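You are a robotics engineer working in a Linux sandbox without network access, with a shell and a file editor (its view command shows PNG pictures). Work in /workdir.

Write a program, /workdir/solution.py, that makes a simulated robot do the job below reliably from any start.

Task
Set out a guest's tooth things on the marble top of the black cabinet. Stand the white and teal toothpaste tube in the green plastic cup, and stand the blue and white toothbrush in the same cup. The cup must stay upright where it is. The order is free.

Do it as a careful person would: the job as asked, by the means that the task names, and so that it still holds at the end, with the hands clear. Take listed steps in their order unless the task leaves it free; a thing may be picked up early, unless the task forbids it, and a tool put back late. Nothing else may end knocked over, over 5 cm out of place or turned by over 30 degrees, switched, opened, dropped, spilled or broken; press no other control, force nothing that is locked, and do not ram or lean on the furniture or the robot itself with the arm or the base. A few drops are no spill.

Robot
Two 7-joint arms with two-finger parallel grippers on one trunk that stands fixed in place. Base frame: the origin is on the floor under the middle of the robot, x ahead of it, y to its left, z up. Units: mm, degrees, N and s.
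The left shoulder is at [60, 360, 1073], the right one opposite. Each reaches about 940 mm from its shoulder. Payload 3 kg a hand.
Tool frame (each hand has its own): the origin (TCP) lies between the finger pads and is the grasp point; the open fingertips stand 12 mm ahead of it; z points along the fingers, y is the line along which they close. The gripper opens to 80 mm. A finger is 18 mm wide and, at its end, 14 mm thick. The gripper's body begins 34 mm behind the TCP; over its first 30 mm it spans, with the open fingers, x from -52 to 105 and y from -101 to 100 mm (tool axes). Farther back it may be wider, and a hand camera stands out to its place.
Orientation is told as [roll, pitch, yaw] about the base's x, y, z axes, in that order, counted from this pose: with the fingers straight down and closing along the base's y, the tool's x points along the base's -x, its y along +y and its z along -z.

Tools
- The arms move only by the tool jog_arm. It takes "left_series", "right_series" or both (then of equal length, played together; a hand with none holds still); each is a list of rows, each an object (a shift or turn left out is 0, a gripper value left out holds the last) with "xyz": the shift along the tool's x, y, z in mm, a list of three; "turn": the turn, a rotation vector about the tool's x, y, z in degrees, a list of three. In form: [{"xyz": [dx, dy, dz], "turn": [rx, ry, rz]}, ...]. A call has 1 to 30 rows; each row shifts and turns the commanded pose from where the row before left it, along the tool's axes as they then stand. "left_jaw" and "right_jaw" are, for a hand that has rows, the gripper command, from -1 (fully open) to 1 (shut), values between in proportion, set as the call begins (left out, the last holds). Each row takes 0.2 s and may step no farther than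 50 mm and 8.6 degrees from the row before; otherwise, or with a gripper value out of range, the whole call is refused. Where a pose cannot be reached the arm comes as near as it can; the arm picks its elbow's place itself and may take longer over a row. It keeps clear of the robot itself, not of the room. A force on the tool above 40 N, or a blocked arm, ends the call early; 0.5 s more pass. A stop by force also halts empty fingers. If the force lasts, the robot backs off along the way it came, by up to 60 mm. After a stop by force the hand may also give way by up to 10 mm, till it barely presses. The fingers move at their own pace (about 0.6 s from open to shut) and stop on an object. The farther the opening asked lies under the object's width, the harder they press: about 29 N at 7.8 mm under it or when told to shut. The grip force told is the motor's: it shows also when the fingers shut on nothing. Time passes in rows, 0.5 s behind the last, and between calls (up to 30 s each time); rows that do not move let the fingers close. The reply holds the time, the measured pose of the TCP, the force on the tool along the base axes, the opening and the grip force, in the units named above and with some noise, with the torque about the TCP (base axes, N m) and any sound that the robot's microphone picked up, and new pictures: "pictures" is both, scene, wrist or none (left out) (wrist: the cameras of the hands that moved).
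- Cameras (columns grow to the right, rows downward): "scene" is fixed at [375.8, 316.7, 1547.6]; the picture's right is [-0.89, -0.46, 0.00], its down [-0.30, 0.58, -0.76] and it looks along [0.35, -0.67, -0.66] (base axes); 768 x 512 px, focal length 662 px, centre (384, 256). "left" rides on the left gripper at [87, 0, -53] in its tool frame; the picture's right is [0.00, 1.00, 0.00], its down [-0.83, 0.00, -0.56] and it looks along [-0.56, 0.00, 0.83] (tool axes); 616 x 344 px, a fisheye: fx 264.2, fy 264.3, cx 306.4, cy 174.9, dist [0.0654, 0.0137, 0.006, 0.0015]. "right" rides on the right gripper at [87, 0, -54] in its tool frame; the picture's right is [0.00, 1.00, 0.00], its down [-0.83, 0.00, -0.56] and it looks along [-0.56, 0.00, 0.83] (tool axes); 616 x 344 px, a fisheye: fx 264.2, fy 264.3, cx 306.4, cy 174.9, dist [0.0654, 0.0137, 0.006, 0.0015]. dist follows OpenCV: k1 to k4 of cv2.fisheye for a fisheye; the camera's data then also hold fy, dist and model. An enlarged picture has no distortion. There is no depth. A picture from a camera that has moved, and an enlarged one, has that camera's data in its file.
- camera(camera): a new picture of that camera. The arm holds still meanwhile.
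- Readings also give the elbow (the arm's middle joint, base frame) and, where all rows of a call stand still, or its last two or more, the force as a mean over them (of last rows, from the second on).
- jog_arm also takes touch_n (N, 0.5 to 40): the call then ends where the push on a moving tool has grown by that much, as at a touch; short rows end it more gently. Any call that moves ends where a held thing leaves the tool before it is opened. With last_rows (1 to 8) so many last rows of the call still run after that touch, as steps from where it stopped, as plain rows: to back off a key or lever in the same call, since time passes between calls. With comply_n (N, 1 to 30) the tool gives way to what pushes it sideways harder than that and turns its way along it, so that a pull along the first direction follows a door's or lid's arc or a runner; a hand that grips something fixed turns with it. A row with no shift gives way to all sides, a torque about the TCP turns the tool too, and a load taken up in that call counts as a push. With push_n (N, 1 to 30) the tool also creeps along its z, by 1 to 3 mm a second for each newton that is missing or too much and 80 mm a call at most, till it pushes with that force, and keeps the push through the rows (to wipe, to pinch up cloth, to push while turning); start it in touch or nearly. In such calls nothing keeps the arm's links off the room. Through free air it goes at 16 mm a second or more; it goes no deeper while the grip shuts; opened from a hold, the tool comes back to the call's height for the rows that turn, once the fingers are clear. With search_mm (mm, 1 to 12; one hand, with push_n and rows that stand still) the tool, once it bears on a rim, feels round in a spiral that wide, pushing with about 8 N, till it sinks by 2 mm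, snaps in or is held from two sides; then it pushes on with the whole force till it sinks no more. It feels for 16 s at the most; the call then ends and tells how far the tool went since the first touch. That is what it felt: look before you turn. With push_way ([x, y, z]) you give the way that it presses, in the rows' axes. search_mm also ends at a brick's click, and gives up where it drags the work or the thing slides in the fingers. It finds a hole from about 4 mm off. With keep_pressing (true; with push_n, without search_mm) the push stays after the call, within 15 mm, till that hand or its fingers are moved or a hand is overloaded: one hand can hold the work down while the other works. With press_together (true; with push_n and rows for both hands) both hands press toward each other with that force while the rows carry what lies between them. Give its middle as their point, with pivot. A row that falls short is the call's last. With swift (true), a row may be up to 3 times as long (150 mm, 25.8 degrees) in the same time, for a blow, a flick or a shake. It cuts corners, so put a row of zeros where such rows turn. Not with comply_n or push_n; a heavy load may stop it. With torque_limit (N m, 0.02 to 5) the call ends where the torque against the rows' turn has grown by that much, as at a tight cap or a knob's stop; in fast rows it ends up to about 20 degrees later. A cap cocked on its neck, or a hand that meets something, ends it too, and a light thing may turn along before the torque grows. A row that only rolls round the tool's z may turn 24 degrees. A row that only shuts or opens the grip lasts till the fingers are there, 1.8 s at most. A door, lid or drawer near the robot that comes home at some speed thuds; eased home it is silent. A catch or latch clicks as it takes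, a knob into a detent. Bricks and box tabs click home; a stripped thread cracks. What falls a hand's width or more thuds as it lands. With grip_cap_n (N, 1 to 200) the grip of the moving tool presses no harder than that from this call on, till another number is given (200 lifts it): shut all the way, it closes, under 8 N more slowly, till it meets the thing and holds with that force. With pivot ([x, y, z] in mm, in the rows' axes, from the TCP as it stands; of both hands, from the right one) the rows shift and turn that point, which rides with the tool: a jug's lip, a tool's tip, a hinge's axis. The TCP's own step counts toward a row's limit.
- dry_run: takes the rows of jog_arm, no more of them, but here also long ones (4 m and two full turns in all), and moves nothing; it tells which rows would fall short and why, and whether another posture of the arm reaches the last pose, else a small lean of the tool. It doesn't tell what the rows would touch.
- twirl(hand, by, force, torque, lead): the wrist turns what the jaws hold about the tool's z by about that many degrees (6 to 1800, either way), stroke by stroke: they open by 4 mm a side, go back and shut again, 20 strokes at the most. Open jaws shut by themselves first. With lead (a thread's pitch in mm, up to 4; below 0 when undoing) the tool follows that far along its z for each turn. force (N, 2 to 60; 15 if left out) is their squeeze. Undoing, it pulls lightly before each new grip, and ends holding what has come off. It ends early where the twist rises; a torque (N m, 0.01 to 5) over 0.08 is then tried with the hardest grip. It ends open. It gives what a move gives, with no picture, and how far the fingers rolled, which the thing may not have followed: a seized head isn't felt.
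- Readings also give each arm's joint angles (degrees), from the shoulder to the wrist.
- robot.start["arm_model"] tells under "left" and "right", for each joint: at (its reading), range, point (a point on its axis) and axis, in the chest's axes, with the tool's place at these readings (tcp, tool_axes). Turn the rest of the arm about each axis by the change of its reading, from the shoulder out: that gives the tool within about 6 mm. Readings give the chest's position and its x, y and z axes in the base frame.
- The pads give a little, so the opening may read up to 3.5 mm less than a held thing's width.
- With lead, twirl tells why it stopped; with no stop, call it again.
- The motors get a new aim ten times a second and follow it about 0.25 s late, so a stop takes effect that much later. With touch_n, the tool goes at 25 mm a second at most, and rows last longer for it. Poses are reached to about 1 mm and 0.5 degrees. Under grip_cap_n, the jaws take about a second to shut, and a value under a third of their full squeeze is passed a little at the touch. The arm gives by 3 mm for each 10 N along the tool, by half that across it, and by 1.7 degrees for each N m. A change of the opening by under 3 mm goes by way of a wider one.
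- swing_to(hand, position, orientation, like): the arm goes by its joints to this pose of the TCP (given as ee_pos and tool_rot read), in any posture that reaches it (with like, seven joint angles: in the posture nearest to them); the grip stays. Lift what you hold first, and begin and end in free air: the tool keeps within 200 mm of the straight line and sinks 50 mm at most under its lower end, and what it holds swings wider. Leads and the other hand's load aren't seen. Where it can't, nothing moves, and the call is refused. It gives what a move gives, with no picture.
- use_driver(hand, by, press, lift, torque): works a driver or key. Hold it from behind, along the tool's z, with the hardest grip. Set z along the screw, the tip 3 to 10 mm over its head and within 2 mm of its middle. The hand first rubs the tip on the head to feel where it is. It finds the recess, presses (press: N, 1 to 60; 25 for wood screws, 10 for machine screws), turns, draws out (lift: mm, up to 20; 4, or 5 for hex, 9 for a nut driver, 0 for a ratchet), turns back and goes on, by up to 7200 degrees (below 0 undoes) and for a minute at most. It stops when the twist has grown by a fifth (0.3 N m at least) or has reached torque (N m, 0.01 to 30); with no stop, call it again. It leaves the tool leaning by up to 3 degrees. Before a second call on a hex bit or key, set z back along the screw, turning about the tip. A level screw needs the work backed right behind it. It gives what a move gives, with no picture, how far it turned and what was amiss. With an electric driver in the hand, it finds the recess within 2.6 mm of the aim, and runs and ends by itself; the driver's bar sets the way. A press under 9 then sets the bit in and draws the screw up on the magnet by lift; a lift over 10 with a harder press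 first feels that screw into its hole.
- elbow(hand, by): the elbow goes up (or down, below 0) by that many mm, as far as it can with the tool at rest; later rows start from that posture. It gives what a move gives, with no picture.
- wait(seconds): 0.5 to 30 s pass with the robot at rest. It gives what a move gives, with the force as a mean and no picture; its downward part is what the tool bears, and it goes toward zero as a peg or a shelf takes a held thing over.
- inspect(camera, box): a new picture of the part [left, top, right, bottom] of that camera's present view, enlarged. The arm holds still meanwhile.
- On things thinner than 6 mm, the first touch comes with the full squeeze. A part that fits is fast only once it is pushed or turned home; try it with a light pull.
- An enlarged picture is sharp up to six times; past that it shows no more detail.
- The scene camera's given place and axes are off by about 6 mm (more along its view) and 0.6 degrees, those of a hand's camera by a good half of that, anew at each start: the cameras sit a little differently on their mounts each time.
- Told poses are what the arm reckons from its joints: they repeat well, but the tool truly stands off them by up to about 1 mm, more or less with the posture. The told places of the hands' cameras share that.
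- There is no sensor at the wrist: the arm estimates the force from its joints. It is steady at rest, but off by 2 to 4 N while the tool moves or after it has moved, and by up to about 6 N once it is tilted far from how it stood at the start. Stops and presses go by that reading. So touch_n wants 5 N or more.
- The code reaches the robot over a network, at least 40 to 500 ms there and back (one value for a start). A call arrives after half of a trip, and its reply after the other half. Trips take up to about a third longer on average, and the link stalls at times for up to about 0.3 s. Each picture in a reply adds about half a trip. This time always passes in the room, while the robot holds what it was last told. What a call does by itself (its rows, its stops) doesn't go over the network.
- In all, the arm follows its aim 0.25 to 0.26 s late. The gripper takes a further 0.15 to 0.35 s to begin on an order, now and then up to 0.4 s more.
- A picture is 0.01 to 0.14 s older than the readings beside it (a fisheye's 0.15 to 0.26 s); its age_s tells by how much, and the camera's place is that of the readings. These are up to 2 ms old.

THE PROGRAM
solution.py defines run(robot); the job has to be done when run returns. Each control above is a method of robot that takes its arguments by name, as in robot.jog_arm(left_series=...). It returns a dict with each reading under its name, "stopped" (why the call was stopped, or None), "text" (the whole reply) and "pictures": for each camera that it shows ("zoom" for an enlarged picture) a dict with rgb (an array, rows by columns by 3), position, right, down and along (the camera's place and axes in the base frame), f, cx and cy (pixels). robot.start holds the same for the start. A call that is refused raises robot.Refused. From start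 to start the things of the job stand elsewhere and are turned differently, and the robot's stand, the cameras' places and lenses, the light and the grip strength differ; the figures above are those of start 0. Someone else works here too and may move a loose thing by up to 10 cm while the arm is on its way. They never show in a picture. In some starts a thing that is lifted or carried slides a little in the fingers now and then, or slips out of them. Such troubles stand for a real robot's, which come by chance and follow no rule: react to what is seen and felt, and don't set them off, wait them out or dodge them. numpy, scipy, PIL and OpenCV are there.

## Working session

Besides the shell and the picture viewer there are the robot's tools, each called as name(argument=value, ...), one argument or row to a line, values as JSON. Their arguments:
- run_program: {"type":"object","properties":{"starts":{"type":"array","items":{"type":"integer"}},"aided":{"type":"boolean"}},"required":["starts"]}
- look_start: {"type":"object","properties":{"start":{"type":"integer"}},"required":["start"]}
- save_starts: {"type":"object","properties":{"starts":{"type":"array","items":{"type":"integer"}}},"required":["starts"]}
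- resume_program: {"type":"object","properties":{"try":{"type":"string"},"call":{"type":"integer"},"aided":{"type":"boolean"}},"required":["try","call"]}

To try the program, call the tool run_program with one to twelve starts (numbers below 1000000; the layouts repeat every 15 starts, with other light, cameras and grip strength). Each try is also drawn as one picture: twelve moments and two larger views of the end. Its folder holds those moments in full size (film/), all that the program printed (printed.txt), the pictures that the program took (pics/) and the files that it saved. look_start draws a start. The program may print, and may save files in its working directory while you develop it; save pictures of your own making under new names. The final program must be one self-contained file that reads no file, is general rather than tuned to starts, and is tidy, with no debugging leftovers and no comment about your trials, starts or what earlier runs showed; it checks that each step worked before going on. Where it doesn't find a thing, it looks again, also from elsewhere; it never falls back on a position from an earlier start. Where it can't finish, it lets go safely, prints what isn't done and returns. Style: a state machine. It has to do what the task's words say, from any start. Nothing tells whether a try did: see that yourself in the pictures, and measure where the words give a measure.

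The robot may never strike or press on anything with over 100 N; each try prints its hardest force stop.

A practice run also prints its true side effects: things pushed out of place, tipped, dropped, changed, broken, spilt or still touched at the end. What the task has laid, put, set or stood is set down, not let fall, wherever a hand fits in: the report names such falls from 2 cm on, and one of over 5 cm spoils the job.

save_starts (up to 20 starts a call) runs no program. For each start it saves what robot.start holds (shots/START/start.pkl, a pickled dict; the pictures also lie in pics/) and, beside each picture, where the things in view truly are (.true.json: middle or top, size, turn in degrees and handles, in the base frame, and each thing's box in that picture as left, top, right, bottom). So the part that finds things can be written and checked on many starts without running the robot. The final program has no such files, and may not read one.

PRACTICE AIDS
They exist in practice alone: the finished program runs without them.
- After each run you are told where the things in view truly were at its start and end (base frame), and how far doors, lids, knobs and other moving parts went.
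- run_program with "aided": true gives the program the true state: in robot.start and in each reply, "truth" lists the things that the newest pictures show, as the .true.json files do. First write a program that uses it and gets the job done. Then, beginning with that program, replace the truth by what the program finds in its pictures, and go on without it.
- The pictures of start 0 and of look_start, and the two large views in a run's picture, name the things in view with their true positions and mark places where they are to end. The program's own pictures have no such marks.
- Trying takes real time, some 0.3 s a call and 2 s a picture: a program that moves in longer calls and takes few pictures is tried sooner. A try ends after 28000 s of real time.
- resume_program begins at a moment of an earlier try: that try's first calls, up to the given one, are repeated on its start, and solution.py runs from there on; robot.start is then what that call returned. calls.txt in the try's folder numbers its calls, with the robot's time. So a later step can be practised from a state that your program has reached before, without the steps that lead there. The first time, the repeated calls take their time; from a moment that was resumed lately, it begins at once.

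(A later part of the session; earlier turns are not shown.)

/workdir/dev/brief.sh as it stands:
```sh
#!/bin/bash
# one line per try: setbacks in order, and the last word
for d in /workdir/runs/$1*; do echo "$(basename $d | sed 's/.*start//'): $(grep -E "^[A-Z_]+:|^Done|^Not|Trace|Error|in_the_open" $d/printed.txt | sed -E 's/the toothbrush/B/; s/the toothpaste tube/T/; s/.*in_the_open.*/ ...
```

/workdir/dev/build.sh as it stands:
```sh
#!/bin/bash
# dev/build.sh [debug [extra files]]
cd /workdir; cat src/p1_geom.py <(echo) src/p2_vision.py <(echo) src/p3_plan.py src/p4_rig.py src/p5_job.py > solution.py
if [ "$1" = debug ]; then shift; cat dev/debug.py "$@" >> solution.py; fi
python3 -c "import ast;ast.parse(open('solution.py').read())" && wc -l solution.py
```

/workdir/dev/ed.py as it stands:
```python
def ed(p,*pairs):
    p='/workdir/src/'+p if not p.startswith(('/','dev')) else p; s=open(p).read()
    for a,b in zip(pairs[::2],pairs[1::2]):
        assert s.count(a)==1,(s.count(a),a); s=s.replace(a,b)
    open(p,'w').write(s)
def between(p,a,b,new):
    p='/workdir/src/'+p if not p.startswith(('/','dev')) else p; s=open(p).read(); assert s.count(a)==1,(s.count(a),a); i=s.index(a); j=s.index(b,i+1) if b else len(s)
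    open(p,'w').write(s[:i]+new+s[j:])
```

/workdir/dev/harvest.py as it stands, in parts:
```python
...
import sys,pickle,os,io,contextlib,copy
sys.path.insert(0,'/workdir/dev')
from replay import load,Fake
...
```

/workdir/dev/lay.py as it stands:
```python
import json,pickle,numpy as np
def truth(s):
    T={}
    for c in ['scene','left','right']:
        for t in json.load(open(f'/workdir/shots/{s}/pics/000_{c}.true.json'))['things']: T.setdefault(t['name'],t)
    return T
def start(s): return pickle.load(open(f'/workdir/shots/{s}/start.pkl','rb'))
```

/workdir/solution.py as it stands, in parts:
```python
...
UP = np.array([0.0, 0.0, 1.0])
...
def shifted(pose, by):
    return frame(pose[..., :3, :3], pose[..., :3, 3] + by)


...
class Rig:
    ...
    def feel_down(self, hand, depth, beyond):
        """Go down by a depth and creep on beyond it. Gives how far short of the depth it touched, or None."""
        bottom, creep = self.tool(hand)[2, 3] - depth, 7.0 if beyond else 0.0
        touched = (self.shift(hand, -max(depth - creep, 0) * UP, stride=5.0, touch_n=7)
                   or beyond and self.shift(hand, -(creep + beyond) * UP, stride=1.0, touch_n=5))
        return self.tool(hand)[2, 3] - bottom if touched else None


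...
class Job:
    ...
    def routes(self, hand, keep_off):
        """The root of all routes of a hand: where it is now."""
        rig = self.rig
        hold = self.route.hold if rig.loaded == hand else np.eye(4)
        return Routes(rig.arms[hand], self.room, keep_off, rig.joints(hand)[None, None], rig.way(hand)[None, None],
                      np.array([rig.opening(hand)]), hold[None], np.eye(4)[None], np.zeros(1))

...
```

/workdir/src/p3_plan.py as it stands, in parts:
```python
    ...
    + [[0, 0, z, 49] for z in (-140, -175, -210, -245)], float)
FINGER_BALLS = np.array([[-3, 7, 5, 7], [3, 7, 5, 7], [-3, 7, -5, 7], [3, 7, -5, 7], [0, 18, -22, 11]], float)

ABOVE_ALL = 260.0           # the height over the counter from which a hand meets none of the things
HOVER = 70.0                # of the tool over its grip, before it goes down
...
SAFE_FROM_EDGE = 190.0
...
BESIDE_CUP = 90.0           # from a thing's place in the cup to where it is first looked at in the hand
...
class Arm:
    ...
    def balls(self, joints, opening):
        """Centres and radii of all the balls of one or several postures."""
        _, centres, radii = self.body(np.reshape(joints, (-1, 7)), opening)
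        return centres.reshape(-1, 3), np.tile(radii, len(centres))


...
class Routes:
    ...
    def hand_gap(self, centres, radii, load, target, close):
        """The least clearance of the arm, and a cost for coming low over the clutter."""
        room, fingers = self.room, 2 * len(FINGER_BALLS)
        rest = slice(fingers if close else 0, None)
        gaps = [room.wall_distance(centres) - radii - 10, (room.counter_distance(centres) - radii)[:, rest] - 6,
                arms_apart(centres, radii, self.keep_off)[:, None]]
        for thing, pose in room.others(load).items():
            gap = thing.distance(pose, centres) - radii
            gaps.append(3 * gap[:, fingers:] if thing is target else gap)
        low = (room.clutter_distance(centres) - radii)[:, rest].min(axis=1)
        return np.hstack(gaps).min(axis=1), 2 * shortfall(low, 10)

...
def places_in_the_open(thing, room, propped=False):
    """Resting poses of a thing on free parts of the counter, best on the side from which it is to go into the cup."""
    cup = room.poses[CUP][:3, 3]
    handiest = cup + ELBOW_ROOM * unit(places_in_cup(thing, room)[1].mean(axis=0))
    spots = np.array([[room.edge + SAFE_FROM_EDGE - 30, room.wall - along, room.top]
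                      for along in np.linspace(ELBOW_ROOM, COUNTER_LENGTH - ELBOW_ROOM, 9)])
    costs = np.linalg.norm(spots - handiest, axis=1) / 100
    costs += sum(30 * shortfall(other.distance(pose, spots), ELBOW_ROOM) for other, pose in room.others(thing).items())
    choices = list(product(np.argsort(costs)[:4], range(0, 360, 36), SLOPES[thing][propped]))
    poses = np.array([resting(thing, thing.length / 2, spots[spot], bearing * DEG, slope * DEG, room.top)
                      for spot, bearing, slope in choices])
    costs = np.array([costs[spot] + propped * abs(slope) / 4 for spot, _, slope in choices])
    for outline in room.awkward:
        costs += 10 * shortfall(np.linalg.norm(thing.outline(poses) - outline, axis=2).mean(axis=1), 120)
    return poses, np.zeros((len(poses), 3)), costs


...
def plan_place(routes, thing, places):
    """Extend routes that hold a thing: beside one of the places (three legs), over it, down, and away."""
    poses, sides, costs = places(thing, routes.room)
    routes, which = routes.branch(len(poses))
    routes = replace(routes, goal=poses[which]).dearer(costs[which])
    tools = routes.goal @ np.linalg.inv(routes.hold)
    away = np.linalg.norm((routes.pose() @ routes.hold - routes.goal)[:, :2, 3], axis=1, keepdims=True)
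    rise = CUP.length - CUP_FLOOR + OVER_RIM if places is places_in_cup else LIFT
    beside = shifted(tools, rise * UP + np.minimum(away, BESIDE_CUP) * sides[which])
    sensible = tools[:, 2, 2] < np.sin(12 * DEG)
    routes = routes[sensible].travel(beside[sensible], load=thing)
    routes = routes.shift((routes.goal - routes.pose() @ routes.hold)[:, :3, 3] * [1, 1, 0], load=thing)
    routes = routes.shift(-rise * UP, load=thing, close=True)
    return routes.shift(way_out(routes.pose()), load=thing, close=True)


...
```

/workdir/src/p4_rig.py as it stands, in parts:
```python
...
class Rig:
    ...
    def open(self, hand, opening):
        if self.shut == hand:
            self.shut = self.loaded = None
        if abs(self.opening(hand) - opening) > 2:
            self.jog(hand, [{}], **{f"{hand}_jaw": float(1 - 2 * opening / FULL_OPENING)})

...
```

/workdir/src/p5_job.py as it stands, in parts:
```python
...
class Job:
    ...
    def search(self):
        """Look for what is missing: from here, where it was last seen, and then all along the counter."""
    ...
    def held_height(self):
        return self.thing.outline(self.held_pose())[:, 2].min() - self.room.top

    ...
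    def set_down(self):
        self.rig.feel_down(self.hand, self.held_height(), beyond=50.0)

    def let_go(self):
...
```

```bash
cd /workdir; dev/brief.sh 014; for s in 225 211 213 215; do echo "== $s"; grep -A9 -m1 "^INJECT" runs/014_start$s/printed.txt | cut -c1-170; done; echo; grep -E "^[A-Z]|^Not" runs/014_start216/printed.txt | tail -12; grep -E "INJECT: after|places_" runs/014_start2{25,11,13}/printed.txt | cut -c10-220
```

```text
211: INJECT: p45|INJECT: after [ 6.907e+02  2.694e+02  9.184e+02 -7.000e-01 -|Done|
213: INJECT: p60|INJECT: after [ 6.953e+02  4.184e+02  9.860e+02 -6.000e-01 -|Done|
215: INJECT: tube_in|LOWER: T did not come to rest on the cup's floor|Done|
216: Not done: the cup does not show B.|
224: INJECT: tube_aside|Done|
225: INJECT: p30|INJECT: after [ 6.715e+02  4.540e+01  8.789e+02 -5.000e-01  |Done|
== 225
INJECT: p30
    tcp [ 6.723e+02  4.690e+01  9.760e+02 -5.000e-01  2.000e-01  1.300e+00] height 45.97377859560538
INJECT: after [ 6.715e+02  4.540e+01  8.789e+02 -5.000e-01  2.000e-01  1.300e+00] -50.95282265287665 [678.0, 65.0, 871.0]
RELEASE  #86 t=126.6 cpu=18
    #87 left [671.4, 45.3, 877.9] o 24.5 g 0.1 F [0.4, 1.8, 0.4]  
    true ([706.0, -224.0, 910.0], -86.0, 0) ([707.0, -229.0, 946.0], -180.0, 0) ([678.0, 64.0, 868.0], -108.0, 0)
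CHECK  #89 t=132.7 cpu=18
    #94 identify 1v [0.94 0.95 0.17] cup [ 707.1 -223.9  910. ] yaw 140 slope 90.0 | err [1.1 0.1 0. ] tyaw -86.0 ttilt 0
    #94 identify 1v [0.92 0.92 0.17] cup [ 706.4 -223.2  910. ] yaw -132 slope 90.0 | err [0.4 0.8 0. ] tyaw -86.0 ttilt 0
    #96 fit q 0.91 [0.15, 0.54] n [24, 24] moved 1.1 toothpaste tube [ 708.5 -227.5  945.4] yaw -180 slope 89.7 | err [ 1.5  1.5 -0.6] tyaw -180.0 ttilt 0
== 211
INJECT: p45
    tcp [ 6.902e+02  2.694e+02  1.014e+03 -7.000e-01 -2.000e-01 -1.300e+00] height 46.909309460914756
INJECT: after [ 6.907e+02  2.694e+02  9.184e+02 -7.000e-01 -2.000e-01 -1.300e+00] -48.69069053908527 [678.0, 307.0, 903.0]
RELEASE  #94 t=119.3 cpu=19
    #95 left [690.7, 269.4, 918.3] o 24.1 g 0.0 F [-1.2, -0.3, 0.8]  
    true ([586.0, -26.0, 910.0], 152.0, 0) ([589.0, -31.0, 946.0], -180.0, 0) ([682.0, 297.0, 868.0], -73.0, 0)
CHECK  #97 t=124.3 cpu=19
    #102 identify 1v [0.95 0.95 0.11] cup [586.  -25.2 910. ] yaw -129 slope 90.0 | err [0.  0.8 0. ] tyaw 152.0 ttilt 0
    #102 identify 1v [0.93 0.93] cup [585.8 -26.3 910. ] yaw -114 slope 90.0 | err [-0.2 -0.3  0. ] tyaw 152.0 ttilt 0
    #104 fit q 0.89 [-0.29, 0.52] n [24, 24] moved 1.2 toothpaste tube [589.7 -31.  945.9] yaw -180 slope 89.3 | err [ 0.7 -0.  -0.1] tyaw -180.0 ttilt 0
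== 213
INJECT: p60
    tcp [ 6.941e+02  4.184e+02  1.032e+03 -6.000e-01 -8.000e-01 -6.000e-01] height 45.362191413533196
    #87 left [695.3, 418.4, 986.0] o 7.9 g 22.2 F [-0.7, 2.5, 3.3] stopped in row 11 (left hand): the force on the tool changed by as much as was asked; the  
INJECT: after [ 6.953e+02  4.184e+02  9.860e+02 -6.000e-01 -8.000e-01 -6.000e-01] -0.6378085864668037 [679.0, 429.0, 945.0]
RELEASE  #89 t=139.1 cpu=20
    #90 left [693.8, 419.1, 986.4] o 23.9 g 0.1 F [-0.4, 1.2, 2.4]  
    true ([575.0, 130.0, 910.0], -150.0, 0) ([576.0, 124.0, 946.0], 0.0, 0) ([720.0, 397.0, 868.0], -36.0, 11)
CHECK  #92 t=145.6 cpu=20
    #97 identify 1v [0.95 0.95] cup [576.3 128.9 910. ] yaw 155 slope 90.0 | err [ 1.3 -1.1  0. ] tyaw -150.0 ttilt 0
    #97 identify 1v [0.93 0.93] cup [574.4 129.8 910. ] yaw -115 slope 90.0 | err [-0.6 -0.2  0. ] tyaw -150.0 ttilt 0
== 215
INJECT: tube_in
LOWER  #51 t=69.5 cpu=11
    #52 right [808.8, -32.2, 1099.8] o 12.1 g 28.3 F [-1.7, 0.6, 0.6] stopped in row 7 (right hand): the force on the tool changed by as much as was asked; the  
LOWER: the toothpaste tube did not come to rest on the cup's floor
    true ([807.0, -55.0, 910.0], 14.0, 0) ([808.0, -33.0, 1062.0], 180.0, 0) ([684.0, 116.0, 868.0], 135.0, 0)
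AIM  #53 t=73.0 cpu=11
    #55 fit q 0.81 [0.77, 0.66] n [36, 24] moved 0.5 toothpaste tube [ 807.9  -32.6 1060.1] yaw -0 slope 89.3 | err [-0.1  0.4 -1.9] tyaw 180.0 ttilt 0
    #55 fit q 0.81 [0.77, 0.66] n [36, 24] moved 0.5 toothpaste tube [ 807.9  -32.6 1060.1] yaw -0 slope 89.3 | err [-0.1  0.4 -1.9] tyaw 180.0 ttilt 0
    #56 identify 1v [0.85 0.85] cup [808.4 -53.9 910. ] yaw -70 slope 90.0 | err [1.4 1.1 0. ] tyaw 14.0 ttilt 0
    KF cup [808.3 -54.3 910. ] yaw -70 slope 90.0 | err [1.3 0.7 0. ] tyaw 14.0 ttilt 0 in cup: []

CARRY  #82 t=109.1 cpu=12
AIM  #83 t=113.2 cpu=12
AIM  #88 t=118.5 cpu=13
LOWER  #92 t=118.5 cpu=14
RELEASE  #94 t=130.2 cpu=14
CHECK  #97 t=135.3 cpu=14
SEARCH  #104 t=145.1 cpu=16
CHECK  #151 t=207.7 cpu=18
SEARCH  #157 t=215.0 cpu=19
CHECK  #208 t=277.1 cpu=21
END  #214 t=287.7 cpu=22
Not done: the cup does not show the toothbrush.
start225/printed.txt:    right places_in_cup cost 1.4 width 10.5 level 140 grip [ 0.  0. 83.] place [  0.   0. 180.] watch [  0. 334. 266.]
start225/printed.txt:    left places_in_cup cost 8.8 width 8.0 level 121 grip [ 0. -0. 40.] place [-90.  -0.  90.] watch [-304.   -0.  322.]
start225/printed.txt:INJECT: after [ 6.715e+02  4.540e+01  8.789e+02 -5.000e-01  2.000e-01  1.300e+00] -50.95282265287665 [678.0, 65.0, 871.0]
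start225/printed.txt:    left places_in_cup cost 6.7 width 8.0 level 140 grip [   0.   -0. -109.] place [-90.  -0. -90.] watch [-305.    1.  320.]
start211/printed.txt:    right places_in_cup cost 1.8 width 10.5 level 140 grip [-0. -0. 47.] place [ 0.  0. -0.] watch [  1. 335. 265.]
start211/printed.txt:    left places_in_cup cost 8.0 width 8.0 level 140 grip [ 0. -0. 99.] place [-90.  -0. -90.] watch [-305.    0.  318.]
start211/printed.txt:INJECT: after [ 6.907e+02  2.694e+02  9.184e+02 -7.000e-01 -2.000e-01 -1.300e+00] -48.69069053908527 [678.0, 307.0, 903.0]
start211/printed.txt:    left places_in_cup cost 7.4 width 8.0 level 140 grip [  0.  -0. -73.] place [-90.  -0. -90.] watch [-307.   -1.  319.]
start213/printed.txt:    right places_in_cup cost 2.4 width 10.5 level 140 grip [ -0.   0. 165.] place [  0.   0. 180.] watch [  1. 333. 264.]
start213/printed.txt:    left places_in_cup cost 6.7 width 8.0 level 140 grip [   0.   -0. -108.] place [-90.  -0. -90.] watch [-304.   -1.  318.]
start213/printed.txt:INJECT: after [ 6.953e+02  4.184e+02  9.860e+02 -6.000e-01 -8.000e-01 -6.000e-01] -0.6378085864668037 [679.0, 429.0, 945.0]
start213/printed.txt:    left places_in_cup cost 10.0 width 8.0 level 128 grip [  0.  -0. -36.] place [-87. -23. -75.] watch [-305.   -1.  321.]
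```

```bash
cd /workdir && python3 - <<'EOF'
import sys; sys.path.insert(0,'/workdir/dev')
from ed import *
ed('p3_plan.py','propped * abs(slope) / 4','propped * (slope / 35) ** 4',
'''[0, 18, -22, 11]], float)
''','''[0, 18, -22, 11]], float)
BEHIND_FINGERS = slice(2 * len(FINGER_BALLS), None)
''',
'''        room, fingers = self.room, 2 * len(FINGER_BALLS)
        rest = slice(fingers if close else 0, None)
''','''        room, rest = self.room, BEHIND_FINGERS if close else slice(None)
''','gap[:, fingers:]','gap[:, BEHIND_FINGERS]')
ed('p5_job.py','''        self.rig.feel_down(self.hand, self.held_height(), beyond=50.0)
''','''        """Lower the held thing until the counter bears it, but not so far that the hand's body touches."""
        centres, radii = self.rig.balls(self.hand)
        clearance, height = (centres[:, 2] - radii)[BEHIND_FINGERS].min() - self.room.top, self.held_height()
        self.rig.feel_down(self.hand, height, beyond=np.clip(clearance - height - 2, 1, 90))
''')
EOF
dev/build.sh debug && cp solution.py dev/sol_015.py; cd dev; OMP_NUM_THREADS=1 timeout 300 python3 tplan4.py 9 13
```

```text
1570 solution.py
9 cup [648. -80.] e570 |  tube: 20Co | brush: 15Co 30Cp12/18 45Cp30/15 60Cp30/30 80-p30/50
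10 cup [ 719. -158.] e470 |  tube: 20Co | brush: 15Co 30Co 45Cp12/43 60-p30/40 80-p30/60
11 cup [ 725. -269.] e520 |  tube: 20Co | brush: 15Co 30Co 45Co 60-p12/48 80-p30/50
12 cup [508. 142.] e470 |  tube: 15Co 30Co 45Co 60Co 80-o | brush: 15Cp12/23 30Cp30/20 45Cp30/35 60-p30/50 80-p45/55
```

run_program(
  starts=[222,227,228,229,230,231,232,233,234,235,236,237],
  aided=true,
)

```text
start 222: the program ran to its end; ended at 120 s after 101 calls; force stops 0; side effects: none; picture: runs/015_start222/film.png
truly, at the start (base frame, mm): toothpaste tube middle [617.0, -345.0, 942.0], turned -177.0 degrees; beaker top [523.0, 147.0, 864.0], turned 144.0 degrees; toothbrush middle [654.0, 358.0, 868.0], turned -38.0 degrees; plastic cup middle [523.0, 147.0, 910.0], turned 144.0 degrees; sponge middle [820.0, -270.0, 876.0]
truly, at the end (base frame, mm): toothpaste tube middle [523.0, 142.0, 946.0], turned -180.0 degrees; beaker top [523.0, 147.0, 864.0], turned 144.0 degrees; toothbrush middle [548.0, 157.0, 954.0], turned -29.0 degrees; plastic cup middle [523.0, 147.0, 910.0], turned 144.0 degrees
truly, parts that move: soap dispenser pump slides from 0 (shut) to 13 (open) mm: -0 at the start, -0 to -0 on the way, -0 at the end; top right drawer slides from 0 (shut) to 420 (open) mm: 0 at the start, 0 to 0 on the way, 0 at the end; top left drawer slides from 0 (shut) to 420 (open) mm: -0 at the start, -0 to -0 on the way, -0 at the end; middle left drawer slides from 0 (shut) to 420 (open) mm: 0 at the start, 0 to 0 on the way, 0 at the end

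start 227: the program ran to its end; ended at 148 s after 99 calls; force stops 0; side effects: none; picture: runs/015_start227/film.png
truly, at the start (base frame, mm): toothpaste tube middle [652.0, -104.0, 942.0], turned -56.0 degrees; beaker top [833.0, -47.0, 864.0], turned 18.0 degrees; toothbrush middle [656.0, 461.0, 868.0], turned 78.0 degrees; plastic cup middle [833.0, -47.0, 910.0], turned 18.0 degrees; sponge middle [920.0, -220.0, 876.0]
truly, at the end (base frame, mm): toothpaste tube middle [835.0, -54.0, 946.0], turned -14.0 degrees; beaker top [833.0, -47.0, 864.0], turned 18.0 degrees; toothbrush middle [859.0, -42.0, 955.0], turned -44.0 degrees; plastic cup middle [833.0, -47.0, 910.0], turned 18.0 degrees; sponge middle [920.0, -220.0, 876.0]; bud vase middle [1080.0, -200.0, 935.0], turned -90.0 degrees; bathroom spray trigger middle [1187.0, -56.0, 1085.0], turned to -0.0 degrees (shut 0.0, open 20.0); soap dispenser pump middle [1100.0, -420.0, 1018.0], slid to -0.0 (shut 0.0, open 13.0)
truly, parts that move: soap dispenser pump slides from 0 (shut) to 13 (open) mm: -0 at the start, -0 to -0 on the way, -0 at the end; bathroom spray trigger turns from 0 (shut) to 20 (open) degrees: -0 at the start, -0 to -0 on the way, -0 at the end; glass spray trigger turns from 0 (shut) to 20 (open) degrees: -0 at the start, -0 to -0 on the way, -0 at the end; top left drawer slides from 0 (shut) to 420 (open) mm: -0 at the start, -0 to -0 on the way, -0 at the end; middle left drawer slides from 0 (shut) to 420 (open) mm: 0 at the start, 0 to 0 on the way, 0 at the end

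start 228: the program ran to its end; ended at 152 s after 117 calls; force stops 0; side effects: none; picture: runs/015_start228/film.png
truly, at the start (base frame, mm): toothpaste tube middle [634.0, -92.0, 942.0], turned -14.0 degrees; beaker top [575.0, 130.0, 864.0], turned -150.0 degrees; toothbrush middle [711.0, 567.0, 868.0], turned -107.0 degrees; plastic cup middle [575.0, 130.0, 910.0], turned -150.0 degrees
truly, at the end (base frame, mm): toothpaste tube middle [574.0, 124.0, 946.0], turned 0.0 degrees; beaker top [575.0, 130.0, 864.0], turned -150.0 degrees; toothbrush middle [580.0, 163.0, 958.0], turned 68.0 degrees; plastic cup middle [575.0, 130.0, 910.0], turned -150.0 degrees
truly, parts that move: top left drawer slides from 0 (shut) to 420 (open) mm: -0 at the start, -0 to -0 on the way, -0 at the end; middle left drawer slides from 0 (shut) to 420 (open) mm: 0 at the start, 0 to 0 on the way, 0 at the end

start 229: the program ran to its end; ended at 152 s after 107 calls; force stops 0; side effects: none; picture: runs/015_start229/film.png
truly, at the start (base frame, mm): toothpaste tube middle [756.0, -291.0, 942.0], turned 14.0 degrees; beaker top [698.0, 183.0, 864.0], turned -153.0 degrees; toothbrush middle [756.0, 504.0, 868.0], turned -101.0 degrees; plastic cup middle [698.0, 183.0, 910.0], turned -153.0 degrees; sponge middle [920.0, -220.0, 876.0]
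truly, at the end (base frame, mm): toothpaste tube middle [704.0, 175.0, 946.0], turned 30.0 degrees; beaker top [699.0, 182.0, 864.0], turned -154.0 degrees; toothbrush middle [692.0, 191.0, 959.0], turned -64.0 degrees; plastic cup middle [699.0, 182.0, 910.0], turned -154.0 degrees
truly, parts that move: soap dispenser pump slides from 0 (shut) to 13 (open) mm: -0 at the start, -0 to -0 on the way, -0 at the end; top right drawer slides from 0 (shut) to 420 (open) mm: 0 at the start, 0 to 0 on the way, 0 at the end; top left drawer slides from 0 (shut) to 420 (open) mm: -0 at the start, -0 to -0 on the way, -0 at the end; middle left drawer slides from 0 (shut) to 420 (open) mm: 0 at the start, 0 to 0 on the way, 0 at the end

start 230: the program ran to its end; ended at 190 s after 145 calls; force stops 0; side effects: none; picture: runs/015_start230/film.png
truly, at the start (base frame, mm): toothpaste tube middle [654.0, -454.0, 942.0], turned -114.0 degrees; beaker top [807.0, -55.0, 864.0], turned 14.0 degrees; toothbrush middle [684.0, 116.0, 868.0], turned 135.0 degrees; plastic cup middle [807.0, -55.0, 910.0], turned 14.0 degrees; squeegee middle [920.0, 200.0, 872.0], turned -90.0 degrees
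truly, at the end (base frame, mm): toothpaste tube middle [811.0, -60.0, 946.0], turned -180.0 degrees; beaker top [807.0, -55.0, 864.0], turned 14.0 degrees; toothbrush middle [829.0, -39.0, 953.0], turned -11.0 degrees; plastic cup middle [807.0, -55.0, 910.0], turned 14.0 degrees; sponge middle [870.0, -220.0, 876.0]; bud vase middle [1030.0, -200.0, 935.0], turned -90.0 degrees; bathroom spray trigger middle [1137.0, -56.0, 1085.0], turned to -0.0 degrees (shut 0.0, open 20.0); soap dispenser pump middle [1050.0, -420.0, 1018.0], slid to -0.0 (shut 0.0, open 13.0); bathroom spray middle [1150.0, -90.0, 995.0], turned -70.0 degrees; lid middle [1160.0, -310.0, 1061.0], turned -90.0 degrees; glass spray trigger middle [1129.0, 90.0, 1085.0], turned to -0.0 degrees (shut 0.0, open 20.0)
truly, parts that move: glass spray trigger turns from 0 (shut) to 20 (open) degrees: -0 at the start, -0 to -0 on the way, -0 at the end; bathroom spray trigger turns from 0 (shut) to 20 (open) degrees: -0 at the start, -0 to -0 on the way, -0 at the end; soap dispenser pump slides from 0 (shut) to 13 (open) mm: -0 at the start, -0 to -0 on the way, -0 at the end; top right drawer slides from 0 (shut) to 420 (open) mm: 0 at the start, 0 to 0 on the way, 0 at the end

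start 231: the program ran to its end; ended at 197 s after 119 calls; force stops 0; side effects: none; picture: runs/015_start231/film.png
truly, at the start (base frame, mm): toothpaste tube middle [546.0, -221.0, 942.0], turned -70.0 degrees; beaker top [596.0, -77.0, 864.0], turned -86.0 degrees; toothbrush middle [677.0, 137.0, 868.0], turned 45.0 degrees; plastic cup middle [596.0, -77.0, 910.0], turned -86.0 degrees; sponge middle [820.0, -270.0, 876.0]
truly, at the end (base frame, mm): toothpaste tube middle [596.0, -84.0, 946.0], turned 0.0 degrees; beaker top [596.0, -77.0, 864.0], turned -86.0 degrees; toothbrush middle [595.0, -66.0, 959.0], turned -85.0 degrees; plastic cup middle [596.0, -77.0, 910.0], turned -86.0 degrees; sponge middle [820.0, -270.0, 876.0]
truly, parts that move: top left drawer slides from 0 (shut) to 420 (open) mm: -0 at the start, -0 to -0 on the way, -0 at the end; glass spray trigger turns from 0 (shut) to 20 (open) degrees: -0 at the start, -0 to -0 on the way, -0 at the end; left cupboard door turns from 0 (shut) to 105 (open) degrees: 0 at the start, 0 to 0 on the way, 0 at the end

start 232: the program ran to its end; ended at 149 s after 124 calls; force stops 0; side effects: none; picture: runs/015_start232/film.png
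truly, at the start (base frame, mm): toothpaste tube middle [626.0, -85.0, 942.0], turned -119.0 degrees; beaker top [777.0, -34.0, 864.0], turned -164.0 degrees; toothbrush middle [528.0, 142.0, 868.0], turned -57.0 degrees; sponge middle [820.0, -220.0, 876.0]; plastic cup middle [777.0, -34.0, 910.0], turned -164.0 degrees
truly, at the end (base frame, mm): toothpaste tube middle [780.0, -41.0, 946.0], turned -180.0 degrees; beaker top [777.0, -34.0, 864.0], turned -164.0 degrees; toothbrush middle [776.0, -22.0, 959.0], turned -95.0 degrees; plastic cup middle [777.0, -34.0, 910.0], turned -164.0 degrees; sponge middle [820.0, -220.0, 876.0]; glass spray trigger middle [1079.0, 90.0, 1085.0], turned to -0.0 degrees (shut 0.0, open 20.0); squeegee middle [870.0, 200.0, 872.0], turned -90.0 degrees; bathroom spray trigger middle [1087.0, -56.0, 1085.0], turned to -0.0 degrees (shut 0.0, open 20.0); bud vase middle [980.0, -200.0, 935.0], turned -90.0 degrees; bathroom spray middle [1100.0, -90.0, 995.0], turned -70.0 degrees; glass spray middle [1100.0, 60.0, 995.0], turned -55.0 degrees; measuring jug middle [1080.0, 230.0, 932.0], turned -30.0 degrees
truly, parts that move: bathroom spray trigger turns from 0 (shut) to 20 (open) degrees: -0 at the start, -0 to -0 on the way, -0 at the end; soap dispenser pump slides from 0 (shut) to 13 (open) mm: -0 at the start, -0 to -0 on the way, -0 at the end; glass spray trigger turns from 0 (shut) to 20 (open) degrees: -0 at the start, -0 to -0 on the way, -0 at the end; left cupboard door turns from 0 (shut) to 105 (open) degrees: 0 at the start, 0 to 0 on the way, 0 at the end

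start 233: the program ran to its end; ended at 161 s after 121 calls; force stops 0; side effects: none; picture: runs/015_start233/film.png
truly, at the start (base frame, mm): toothpaste tube middle [605.0, -262.0, 942.0], turned 27.0 degrees; beaker top [817.0, -135.0, 864.0], turned -171.0 degrees; toothbrush middle [606.0, -41.0, 868.0], turned 6.0 degrees; squeegee middle [920.0, 150.0, 872.0], turned -90.0 degrees; plastic cup middle [817.0, -135.0, 910.0], turned -171.0 degrees
truly, at the end (base frame, mm): toothpaste tube middle [819.0, -142.0, 946.0], turned 1.0 degrees; beaker top [817.0, -135.0, 864.0], turned -171.0 degrees; toothbrush middle [839.0, -123.0, 953.0], turned -18.0 degrees; plastic cup middle [817.0, -135.0, 910.0], turned -171.0 degrees; sponge middle [870.0, -270.0, 876.0]; glass spray trigger middle [1129.0, 40.0, 1085.0], turned to -0.0 degrees (shut 0.0, open 20.0); squeegee middle [920.0, 150.0, 872.0], turned -90.0 degrees; bathroom spray trigger middle [1137.0, -106.0, 1085.0], turned to -0.0 degrees (shut 0.0, open 20.0); bud vase middle [1030.0, -250.0, 935.0], turned -90.0 degrees
truly, parts that move: soap dispenser pump slides from 0 (shut) to 13 (open) mm: -0 at the start, -0 to -0 on the way, -0 at the end; glass spray trigger turns from 0 (shut) to 20 (open) degrees: -0 at the start, -0 to -0 on the way, -0 at the end; bathroom spray trigger turns from 0 (shut) to 20 (open) degrees: -0 at the start, -0 to -0 on the way, -0 at the end; left cupboard door turns from 0 (shut) to 105 (open) degrees: 0 at the start, 0 to 0 on the way, 0 at the end; right cupboard door turns from 0 (shut) to 105 (open) degrees: 0 at the start, 0 to 0 on the way, 0 at the end

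start 234: the program ran to its end; ended at 174 s after 142 calls; force stops 0; side effects: none; picture: runs/015_start234/film.png
truly, at the start (base frame, mm): toothpaste tube middle [858.0, -428.0, 942.0], turned -12.0 degrees; beaker top [642.0, -97.0, 864.0], turned -123.0 degrees; toothbrush middle [721.0, 263.0, 868.0], turned -153.0 degrees; plastic cup middle [642.0, -97.0, 910.0], turned -123.0 degrees; squeegee middle [970.0, 150.0, 872.0], turned -90.0 degrees
truly, at the end (base frame, mm): toothpaste tube middle [643.0, -101.0, 946.0], turned 0.0 degrees; toothbrush middle [642.0, -75.0, 959.0], turned -6.0 degrees; plastic cup middle [642.0, -97.0, 910.0], turned -123.0 degrees; sponge middle [920.0, -270.0, 876.0]
truly, parts that move: soap dispenser pump slides from 0 (shut) to 13 (open) mm: -0 at the start, -0 to -0 on the way, -0 at the end; top right drawer slides from 0 (shut) to 420 (open) mm: 0 at the start, 0 to 0 on the way, 0 at the end; top left drawer slides from 0 (shut) to 420 (open) mm: -0 at the start, -0 to -0 on the way, -0 at the end; left cupboard door turns from 0 (shut) to 105 (open) degrees: 0 at the start, 0 to 0 on the way, 0 at the end

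start 235: the program ran to its end; ended at 125 s after 102 calls; force stops 0; side effects: none; picture: runs/015_start235/film.png
truly, at the start (base frame, mm): toothpaste tube middle [625.0, -250.0, 942.0], turned -124.0 degrees; beaker top [722.0, -154.0, 864.0], turned -22.0 degrees; toothbrush middle [558.0, 30.0, 868.0], turned -115.0 degrees; plastic cup middle [722.0, -154.0, 910.0], turned -22.0 degrees; squeegee middle [870.0, 150.0, 872.0], turned -90.0 degrees; sponge middle [820.0, -270.0, 876.0]
truly, at the end (base frame, mm): toothpaste tube middle [724.0, -162.0, 946.0], turned -180.0 degrees; beaker top [722.0, -154.0, 864.0], turned -22.0 degrees; toothbrush middle [722.0, -143.0, 959.0], turned -85.0 degrees; plastic cup middle [722.0, -154.0, 910.0], turned -22.0 degrees; sponge middle [820.0, -270.0, 876.0]; bud vase middle [980.0, -250.0, 935.0], turned -90.0 degrees; soap dispenser pump middle [1000.0, -470.0, 1018.0], slid to -0.0 (shut 0.0, open 13.0)
truly, parts that move: glass spray trigger turns from 0 (shut) to 20 (open) degrees: -0 at the start, -0 to -0 on the way, -0 at the end; bathroom spray trigger turns from 0 (shut) to 20 (open) degrees: -0 at the start, -0 to -0 on the way, -0 at the end; soap dispenser pump slides from 0 (shut) to 13 (open) mm: -0 at the start, -0 to -0 on the way, -0 at the end; left cupboard door turns from 0 (shut) to 105 (open) degrees: 0 at the start, 0 to 0 on the way, 0 at the end

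start 236: the program ran to its end; ended at 141 s after 99 calls; force stops 0; side effects: none; picture: runs/015_start236/film.png
truly, at the start (base frame, mm): toothpaste tube middle [849.0, -358.0, 942.0], turned -5.0 degrees; beaker top [719.0, -241.0, 864.0], turned 123.0 degrees; toothbrush middle [665.0, 362.0, 868.0], turned -53.0 degrees; squeegee middle [920.0, 200.0, 872.0], turned -90.0 degrees
truly, at the end (base frame, mm): toothpaste tube middle [719.0, -246.0, 946.0], turned 0.0 degrees; beaker top [719.0, -241.0, 864.0], turned 123.0 degrees; toothbrush middle [720.0, -219.0, 959.0], turned 145.0 degrees; plastic cup middle [719.0, -241.0, 910.0], turned 123.0 degrees; sponge middle [870.0, -220.0, 876.0]; soap dispenser pump middle [1050.0, -420.0, 1018.0], slid to -0.0 (shut 0.0, open 13.0)
truly, parts that move: soap dispenser pump slides from 0 (shut) to 13 (open) mm: -0 at the start, -0 to -0 on the way, -0 at the end; top right drawer slides from 0 (shut) to 420 (open) mm: 0 at the start, 0 to 0 on the way, 0 at the end; bathroom spray trigger turns from 0 (shut) to 20 (open) degrees: -0 at the start, -0 to -0 on the way, -0 at the end; top left drawer slides from 0 (shut) to 420 (open) mm: -0 at the start, -0 to -0 on the way, -0 at the end; middle left drawer slides from 0 (shut) to 420 (open) mm: 0 at the start, 0 to 0 on the way, 0 at the end

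start 237: the program ran to its end; ended at 136 s after 100 calls; force stops 0; side effects: none; picture: runs/015_start237/film.png
truly, at the start (base frame, mm): toothpaste tube middle [617.0, -345.0, 942.0], turned -177.0 degrees; beaker top [523.0, 147.0, 864.0], turned 144.0 degrees; toothbrush middle [654.0, 358.0, 868.0], turned -38.0 degrees; plastic cup middle [523.0, 147.0, 910.0], turned 144.0 degrees; sponge middle [820.0, -270.0, 876.0]; bud vase middle [980.0, -250.0, 935.0], turned -90.0 degrees
truly, at the end (base frame, mm): toothpaste tube middle [524.0, 142.0, 946.0], turned 180.0 degrees; beaker top [523.0, 147.0, 864.0], turned 144.0 degrees; toothbrush middle [523.0, 166.0, 959.0], turned -91.0 degrees; plastic cup middle [523.0, 147.0, 910.0], turned 144.0 degrees
truly, parts that move: soap dispenser pump slides from 0 (shut) to 13 (open) mm: -0 at the start, -0 to -0 on the way, -0 at the end; top right drawer slides from 0 (shut) to 420 (open) mm: 0 at the start, 0 to 0 on the way, 0 at the end; top left drawer slides from 0 (shut) to 420 (open) mm: -0 at the start, -0 to -0 on the way, -0 at the end; middle left drawer slides from 0 (shut) to 420 (open) mm: 0 at the start, 0 to 0 on the way, 0 at the end
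```

```bash
cd /workdir && dev/brief.sh 015; for r in 013 015; do awk '/^GRIP/{c++} c==2' runs/${r}_start222/printed.txt | head -9 | cut -c1-170; done; grep -h "LOWER" -A1 runs/01[35]_*/printed.txt | grep -o "F \[[^]]*\]" | tr -d 'F[],' | awk '{print $3}' | sort -n | tr '\n' ' '
```

```text
222: Done|
227: Done|
228: APPROACH: B moved|Done|
229: Done|
230: CARRY: empty|Done|
231: APPROACH: B moved|Done|
232: GRIP: B gone|Done|
233: GRIP: B gone|Done|
234: CARRY: empty|Done|
235: Done|
236: Done|
237: Done|
GRIP  #76 t=86.0 cpu=19
    #78 left [689.1, 330.6, 872.5] o 37.7 g 0.0 F [0.8, 0.8, -1.2] stopped in row 13 (left hand): the force on the tool changed by as much as was asked; the  
    #80 fit q 0.85 [0.89, 0.83] n [48, 80] moved 0.8 toothbrush [655.1 357.  865. ] yaw -38 slope 0.0 | err [ 1.1 -1.  -3. ] tyaw -38.0 ttilt 0
    #81 left [689.0, 330.6, 872.5] o 7.4 g 43.8 F [0.3, 1.0, -2.0]  
CARRY  #81 t=93.7 cpu=19
    #82 left [587.3, 278.3, 1045.1] o 0.0 g 33.9 F [0.4, 2.8, -4.1] stopped in row 17 (left hand): the held thing left the tool; the commanded pose is now the 
CARRY: the fingers are empty
RECOVER  #82 t=97.6 cpu=19
    #83 left [587.2, 277.6, 1045.0] o 16.0 g 0.0 F [0.6, 2.1, -4.4]  
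GRIP  #76 t=81.2 cpu=15
    #78 left [691.3, 329.4, 872.6] o 38.2 g 0.0 F [0.5, 0.6, -1.2] stopped in row 12 (left hand): the force on the tool changed by as much as was asked; the  
    #80 fit q 0.86 [0.89, 0.83] n [48, 80] moved 1.1 toothbrush [655.  357.2 865. ] yaw -38 slope 0.0 | err [ 1.  -0.8 -3. ] tyaw -38.0 ttilt 0
    #81 left [691.3, 329.4, 872.6] o 8.2 g 44.5 F [1.5, -0.7, -0.8]  
CARRY  #81 t=88.7 cpu=15
    true ([523.0, 147.0, 910.0], 144.0, 0) ([523.0, 142.0, 946.0], -180.0, 0) ([523.0, 260.0, 1070.0], -11.0, 90)
AIM  #82 t=93.8 cpu=15
    #84 fit q 0.74 [0.81, 0.69] n [56, 80] moved 2.1 toothbrush [ 523.6  257.7 1070.5] yaw -0 slope 88.2 | err [ 0.6 -2.3  0.5] tyaw -7.0 ttilt 90
    #84 fit q 0.74 [0.81, 0.69] n [56, 80] moved 2.1 toothbrush [ 523.6  257.7 1070.5] yaw -0 slope 88.2 | err [ 0.6 -2.3  0.5] tyaw -7.0 ttilt 90
-3.6 -2.9 -2.8 -1.6 -1.1 -0.9 -0.7 -0.5 -0.5 -0.1 -0.1 0.0 0.0 0.1 0.2 0.4 0.5 0.6 0.6 0.7 1.0 1.0 1.0 1.1 1.1 1.2 1.3 1.3 1.4 1.4 1.5 1.5 1.8 1.9 2.0 2.2 2.2 2.4 2.5 2.6 2.6 3.4 3.7 4.1 4.1 5.9 8.4 
```

```bash
cd /workdir && cat > dev/slips.py <<'EOF'
import re,glob,sys
rows=[]
for d in sorted(sum((glob.glob(f'/workdir/runs/{p}*') for p in sys.argv[1:]),[])):
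    t=open(d+'/printed.txt').read().split('\n'); out=[]
    for i,l in enumerate(t):
        if l.startswith('CARRY  '):
            m=re.search(r' o ([\d.]+) g ([\d.]+)',t[i-1]); pl=[x for x in t[:i] if 'places_' in x][-1]
            if 'open' in pl or not m: continue
            th='B' if 'toothbrush' in ' '.join(t[i-4:i]) else 'T'
            nxt=t[i+1:i+5]
            if any('empty' in x for x in nxt): r='SLIP'
            else:
                f=next((x for x in nxt if ' fit ' in x),None); r='?' if f is None else '%.0fmm/%.0fd'%(float(re.search(r'moved ([\d.]+)',f)[1]),90-float(re.search(r'slope ([-\d.]+)',f)[1]))
            out.append(f'{th}{m[1]}:{r}'); g=m[2]
    print(d.split('/')[-1].replace('_start','/'),'g%.0f'%float(g),' '.join(out))
EOF
python3 dev/slips.py 011 012 013 015 | sort -k2
```

```text
012/211 g20 T11.6:2mm/0d B8.3:1mm/0d
013/220 g20 T11.6:SLIP T11.8:SLIP T11.5:2mm/0d B8.0:3mm/2d
011/200 g21 T11.8:4mm/1d B8.1:5mm/0d
012/213 g22 T11.4:0mm/0d B8.2:1mm/1d
015/236 g22 T11.6:1mm/1d B8.2:1mm/1d
015/235 g23 T11.6:2mm/0d B7.9:0mm/0d
012/214 g23 T11.9:0mm/0d B8.3:1mm/0d
015/233 g24 T11.9:1mm/0d B8.5:3mm/1d
015/230 g24 T11.9:SLIP T53.3:17mm/13d B7.7:1mm/0d
015/237 g25 T11.3:1mm/0d B8.0:0mm/1d
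013/226 g25 T11.3:2mm/0d B8.2:1mm/0d
011/205 g25 T11.5:2mm/1d B8.0:3mm/1d
011/204 g25 T11.5:SLIP T11.5:2mm/0d B8.2:7mm/27d
011/210 g25 T11.6:1mm/0d B8.0:2mm/6d
012/210 g26 T11.8:3mm/0d B8.7:2mm/0d
013/218 g26 T11.8:SLIP T11.8:SLIP T11.4:1mm/1d B8.0:SLIP B8.0:2mm/0d
011/209 g27 T11.2:2mm/0d B7.7:1mm/0d
011/203 g28 T11.7:0mm/0d B8.4:2mm/1d
015/232 g28 T11.8:2mm/0d B8.0:0mm/2d
012/215 g28 T12.1:2mm/0d B7.8:2mm/1d
011/202 g29 T11.8:1mm/0d B7.6:2mm/1d
015/228 g30 T11.5:2mm/0d B7.9:1mm/2d
011/206 g31 T11.5:2mm/0d B7.7:3mm/1d
013/212 g31 T9.9:23mm/2d B7.5:SLIP B7.8:3mm/4d
012/212 g31 T9.9:4mm/0d B8.1:SLIP B7.8:3mm/23d
011/12 g32 T11.4:3mm/1d B8.0:1mm/1d
012/2 g33 T10.1:5mm/0d B7.7:2mm/0d
015/234 g33 T11.3:2mm/1d B7.8:SLIP B7.6:0mm/1d
013/225 g33 T11.5:3mm/0d B8.6:0mm/0d
013/219 g34 T11.4:1mm/0d B8.0:SLIP B8.0:SLIP B8.0:0mm/0d
011/208 g34 T11.5:1mm/1d B7.6:1mm/4d B7.9:0mm/0d
012/208 g34 T11.5:1mm/1d B7.9:0mm/0d
015/229 g37 T11.4:1mm/0d B7.7:0mm/0d
015/231 g38 T11.3:1mm/0d B8.1:2mm/0d
011/207 g38 T11.5:2mm/1d B8.0:1mm/1d
011/201 g39 T11.3:1mm/1d B8.0:0mm/1d
013/223 g39 T11.3:2mm/0d B7.8:0mm/1d
013/221 g39 T11.4:SLIP T11.4:2mm/0d B8.0:12mm/34d
013/224 g40 T11.1:1mm/0d B7.8:0mm/0d
013/217 g40 T11.5:1mm/0d B7.7:SLIP B7.6:5mm/3d
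013/216 g41 T11.6:1mm/0d B8.3:3mm/1d
015/227 g41 T9.8:1mm/1d B7.8:1mm/1d
015/222 g44 T11.2:8mm/0d B8.2:2mm/2d
013/222 g44 T11.3:34mm/6d B7.4:SLIP B5.5:7mm/45d
```

```bash
cd /workdir && python3 - <<'EOF'
import sys; sys.path.insert(0,'/workdir/dev')
from ed import *
ed('p3_plan.py',
'''    beside = shifted(tools, rise * UP + np.minimum(away, BESIDE_CUP) * sides[which])
''','''    offsets = BESIDE_CUP * sides[which]
    offsets[:, 0] = np.maximum(offsets[:, 0], routes.room.edge + 0.7 * SAFE_FROM_EDGE - routes.goal[:, 0, 3])
    beside = shifted(tools, rise * UP + offsets * np.minimum(away / BESIDE_CUP, 1))
''')
EOF
dev/build.sh; awk 'length>120 {print FILENAME":"FNR": "length": "$0}' src/*.py; python3 -m pyflakes solution.py 2>&1 | head; python3 - <<'EOF'
import ast,re,collections
s=open('/workdir/solution.py').read(); t=ast.parse(s)
names=collections.Counter(re.findall(r'[A-Za-z_]\w*',s))
defs=set()
for n in ast.walk(t):
    if isinstance(n,(ast.FunctionDef,ast.ClassDef)): defs.add(n.name)
    elif isinstance(n,ast.Name) and isinstance(n.ctx,ast.Store): defs.add(n.id)
    elif isinstance(n,ast.Attribute) and isinstance(n.ctx,ast.Store): defs.add(n.attr)
    elif isinstance(n,ast.alias): defs.add(n.asname or n.name)
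print('once:',[d for d in defs if names[d]<2])
EOF
cd dev; export OMP_NUM_THREADS=1; (timeout 500 python3 tplan3.py 300 322 > /tmp/mc_a.txt 2>&1 &  timeout 500 python3 tplan3.py 322 345 > /tmp/mc_b.txt 2>&1; wait); cat /tmp/mc_a.txt /tmp/mc_b.txt | grep -E "FAIL|Error|\[the" | cut -c1-190; cat /tmp/mc_?.txt | wc -l; cat /tmp/mc_?.txt | grep -c open
```

```text
1510 solution.py
src/p2_vision.py:17: 121: PAD_OUTLINE = np.array([[9, -0.5, 8.5], [9, 8.5, 8.4], [9, 8.9, -6.5], [9, 7.6, -6.8], [-9, 8.1, -6.2], [-9, 0.1, -6.0]])
src/p2_vision.py:78: 122:             flat = unit(flat) * np.tan(np.interp(np.linalg.norm(flat, axis=-1, keepdims=True), self.bent(angles), angles))
src/p2_vision.py:127: 125:             self.masks[colour, blur] = cv2.GaussianBlur(mask * ramp(self.saturation * self.value, 5, 10), (0, 0), blur + 0.1)
src/p2_vision.py:198: 125:             seen.append(points[in_sight(camera.place, placed, view.screens, others) & camera.covers(camera.project(placed))])
src/p2_vision.py:274: 124:         return points.mean(axis=0) + np.outer(np.percentile((points - points.mean(axis=0)) @ direction, [1, 99]), direction)
src/p2_vision.py:318: 121:         quality *= ramp(np.mean([share_seen(thing, pose, view.camera, view.screens, room) for view in views]), 0.2, 0.75)
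src/p2_vision.py:336: 124:     pose, quality = max((fit(thing, start, views, room, slide, twist, start[:3, 3] if pivot is None else pivot, (7, 3, 0.7))
src/p3_plan.py:66: 121:         links = [((shoulder + upper) / 2, 75), (upper, 70), (elbow + 55 * axes[:, 3], 68), (elbow - 55 * axes[:, 3], 68),
src/p3_plan.py:67: 121:                  (wrist - 310 * forearm, 65), (wrist - 230 * forearm, 62), (wrist - 160 * forearm + 40 * axes[:, 5], 58),
src/p3_plan.py:234: 124:             fingers = FINGER_TIP * -z[2] + FINGER_HALF_WIDTH * abs(x[2]) + opening_for(width, APPROACH_PLAY) / 2 * abs(y[2])
src/p4_rig.py:40: 122:         if self.loaded == hand and (self.opening(hand) < self.EMPTY_BELOW or "left the tool" in (reply["stopped"] or "")):
src/p5_job.py:292: 122:             scenes.append((what, room.poses[CUP] if what is CUP else route.pose(at) @ route.hold, (centres, 1.2 * radii)))
python3.13: No module named pyflakes
once: ['regroup', '__add__', 'set_aside', 'locate', 'recover', '__len__', 'survey', '__getitem__', '__call__']
45
10
```

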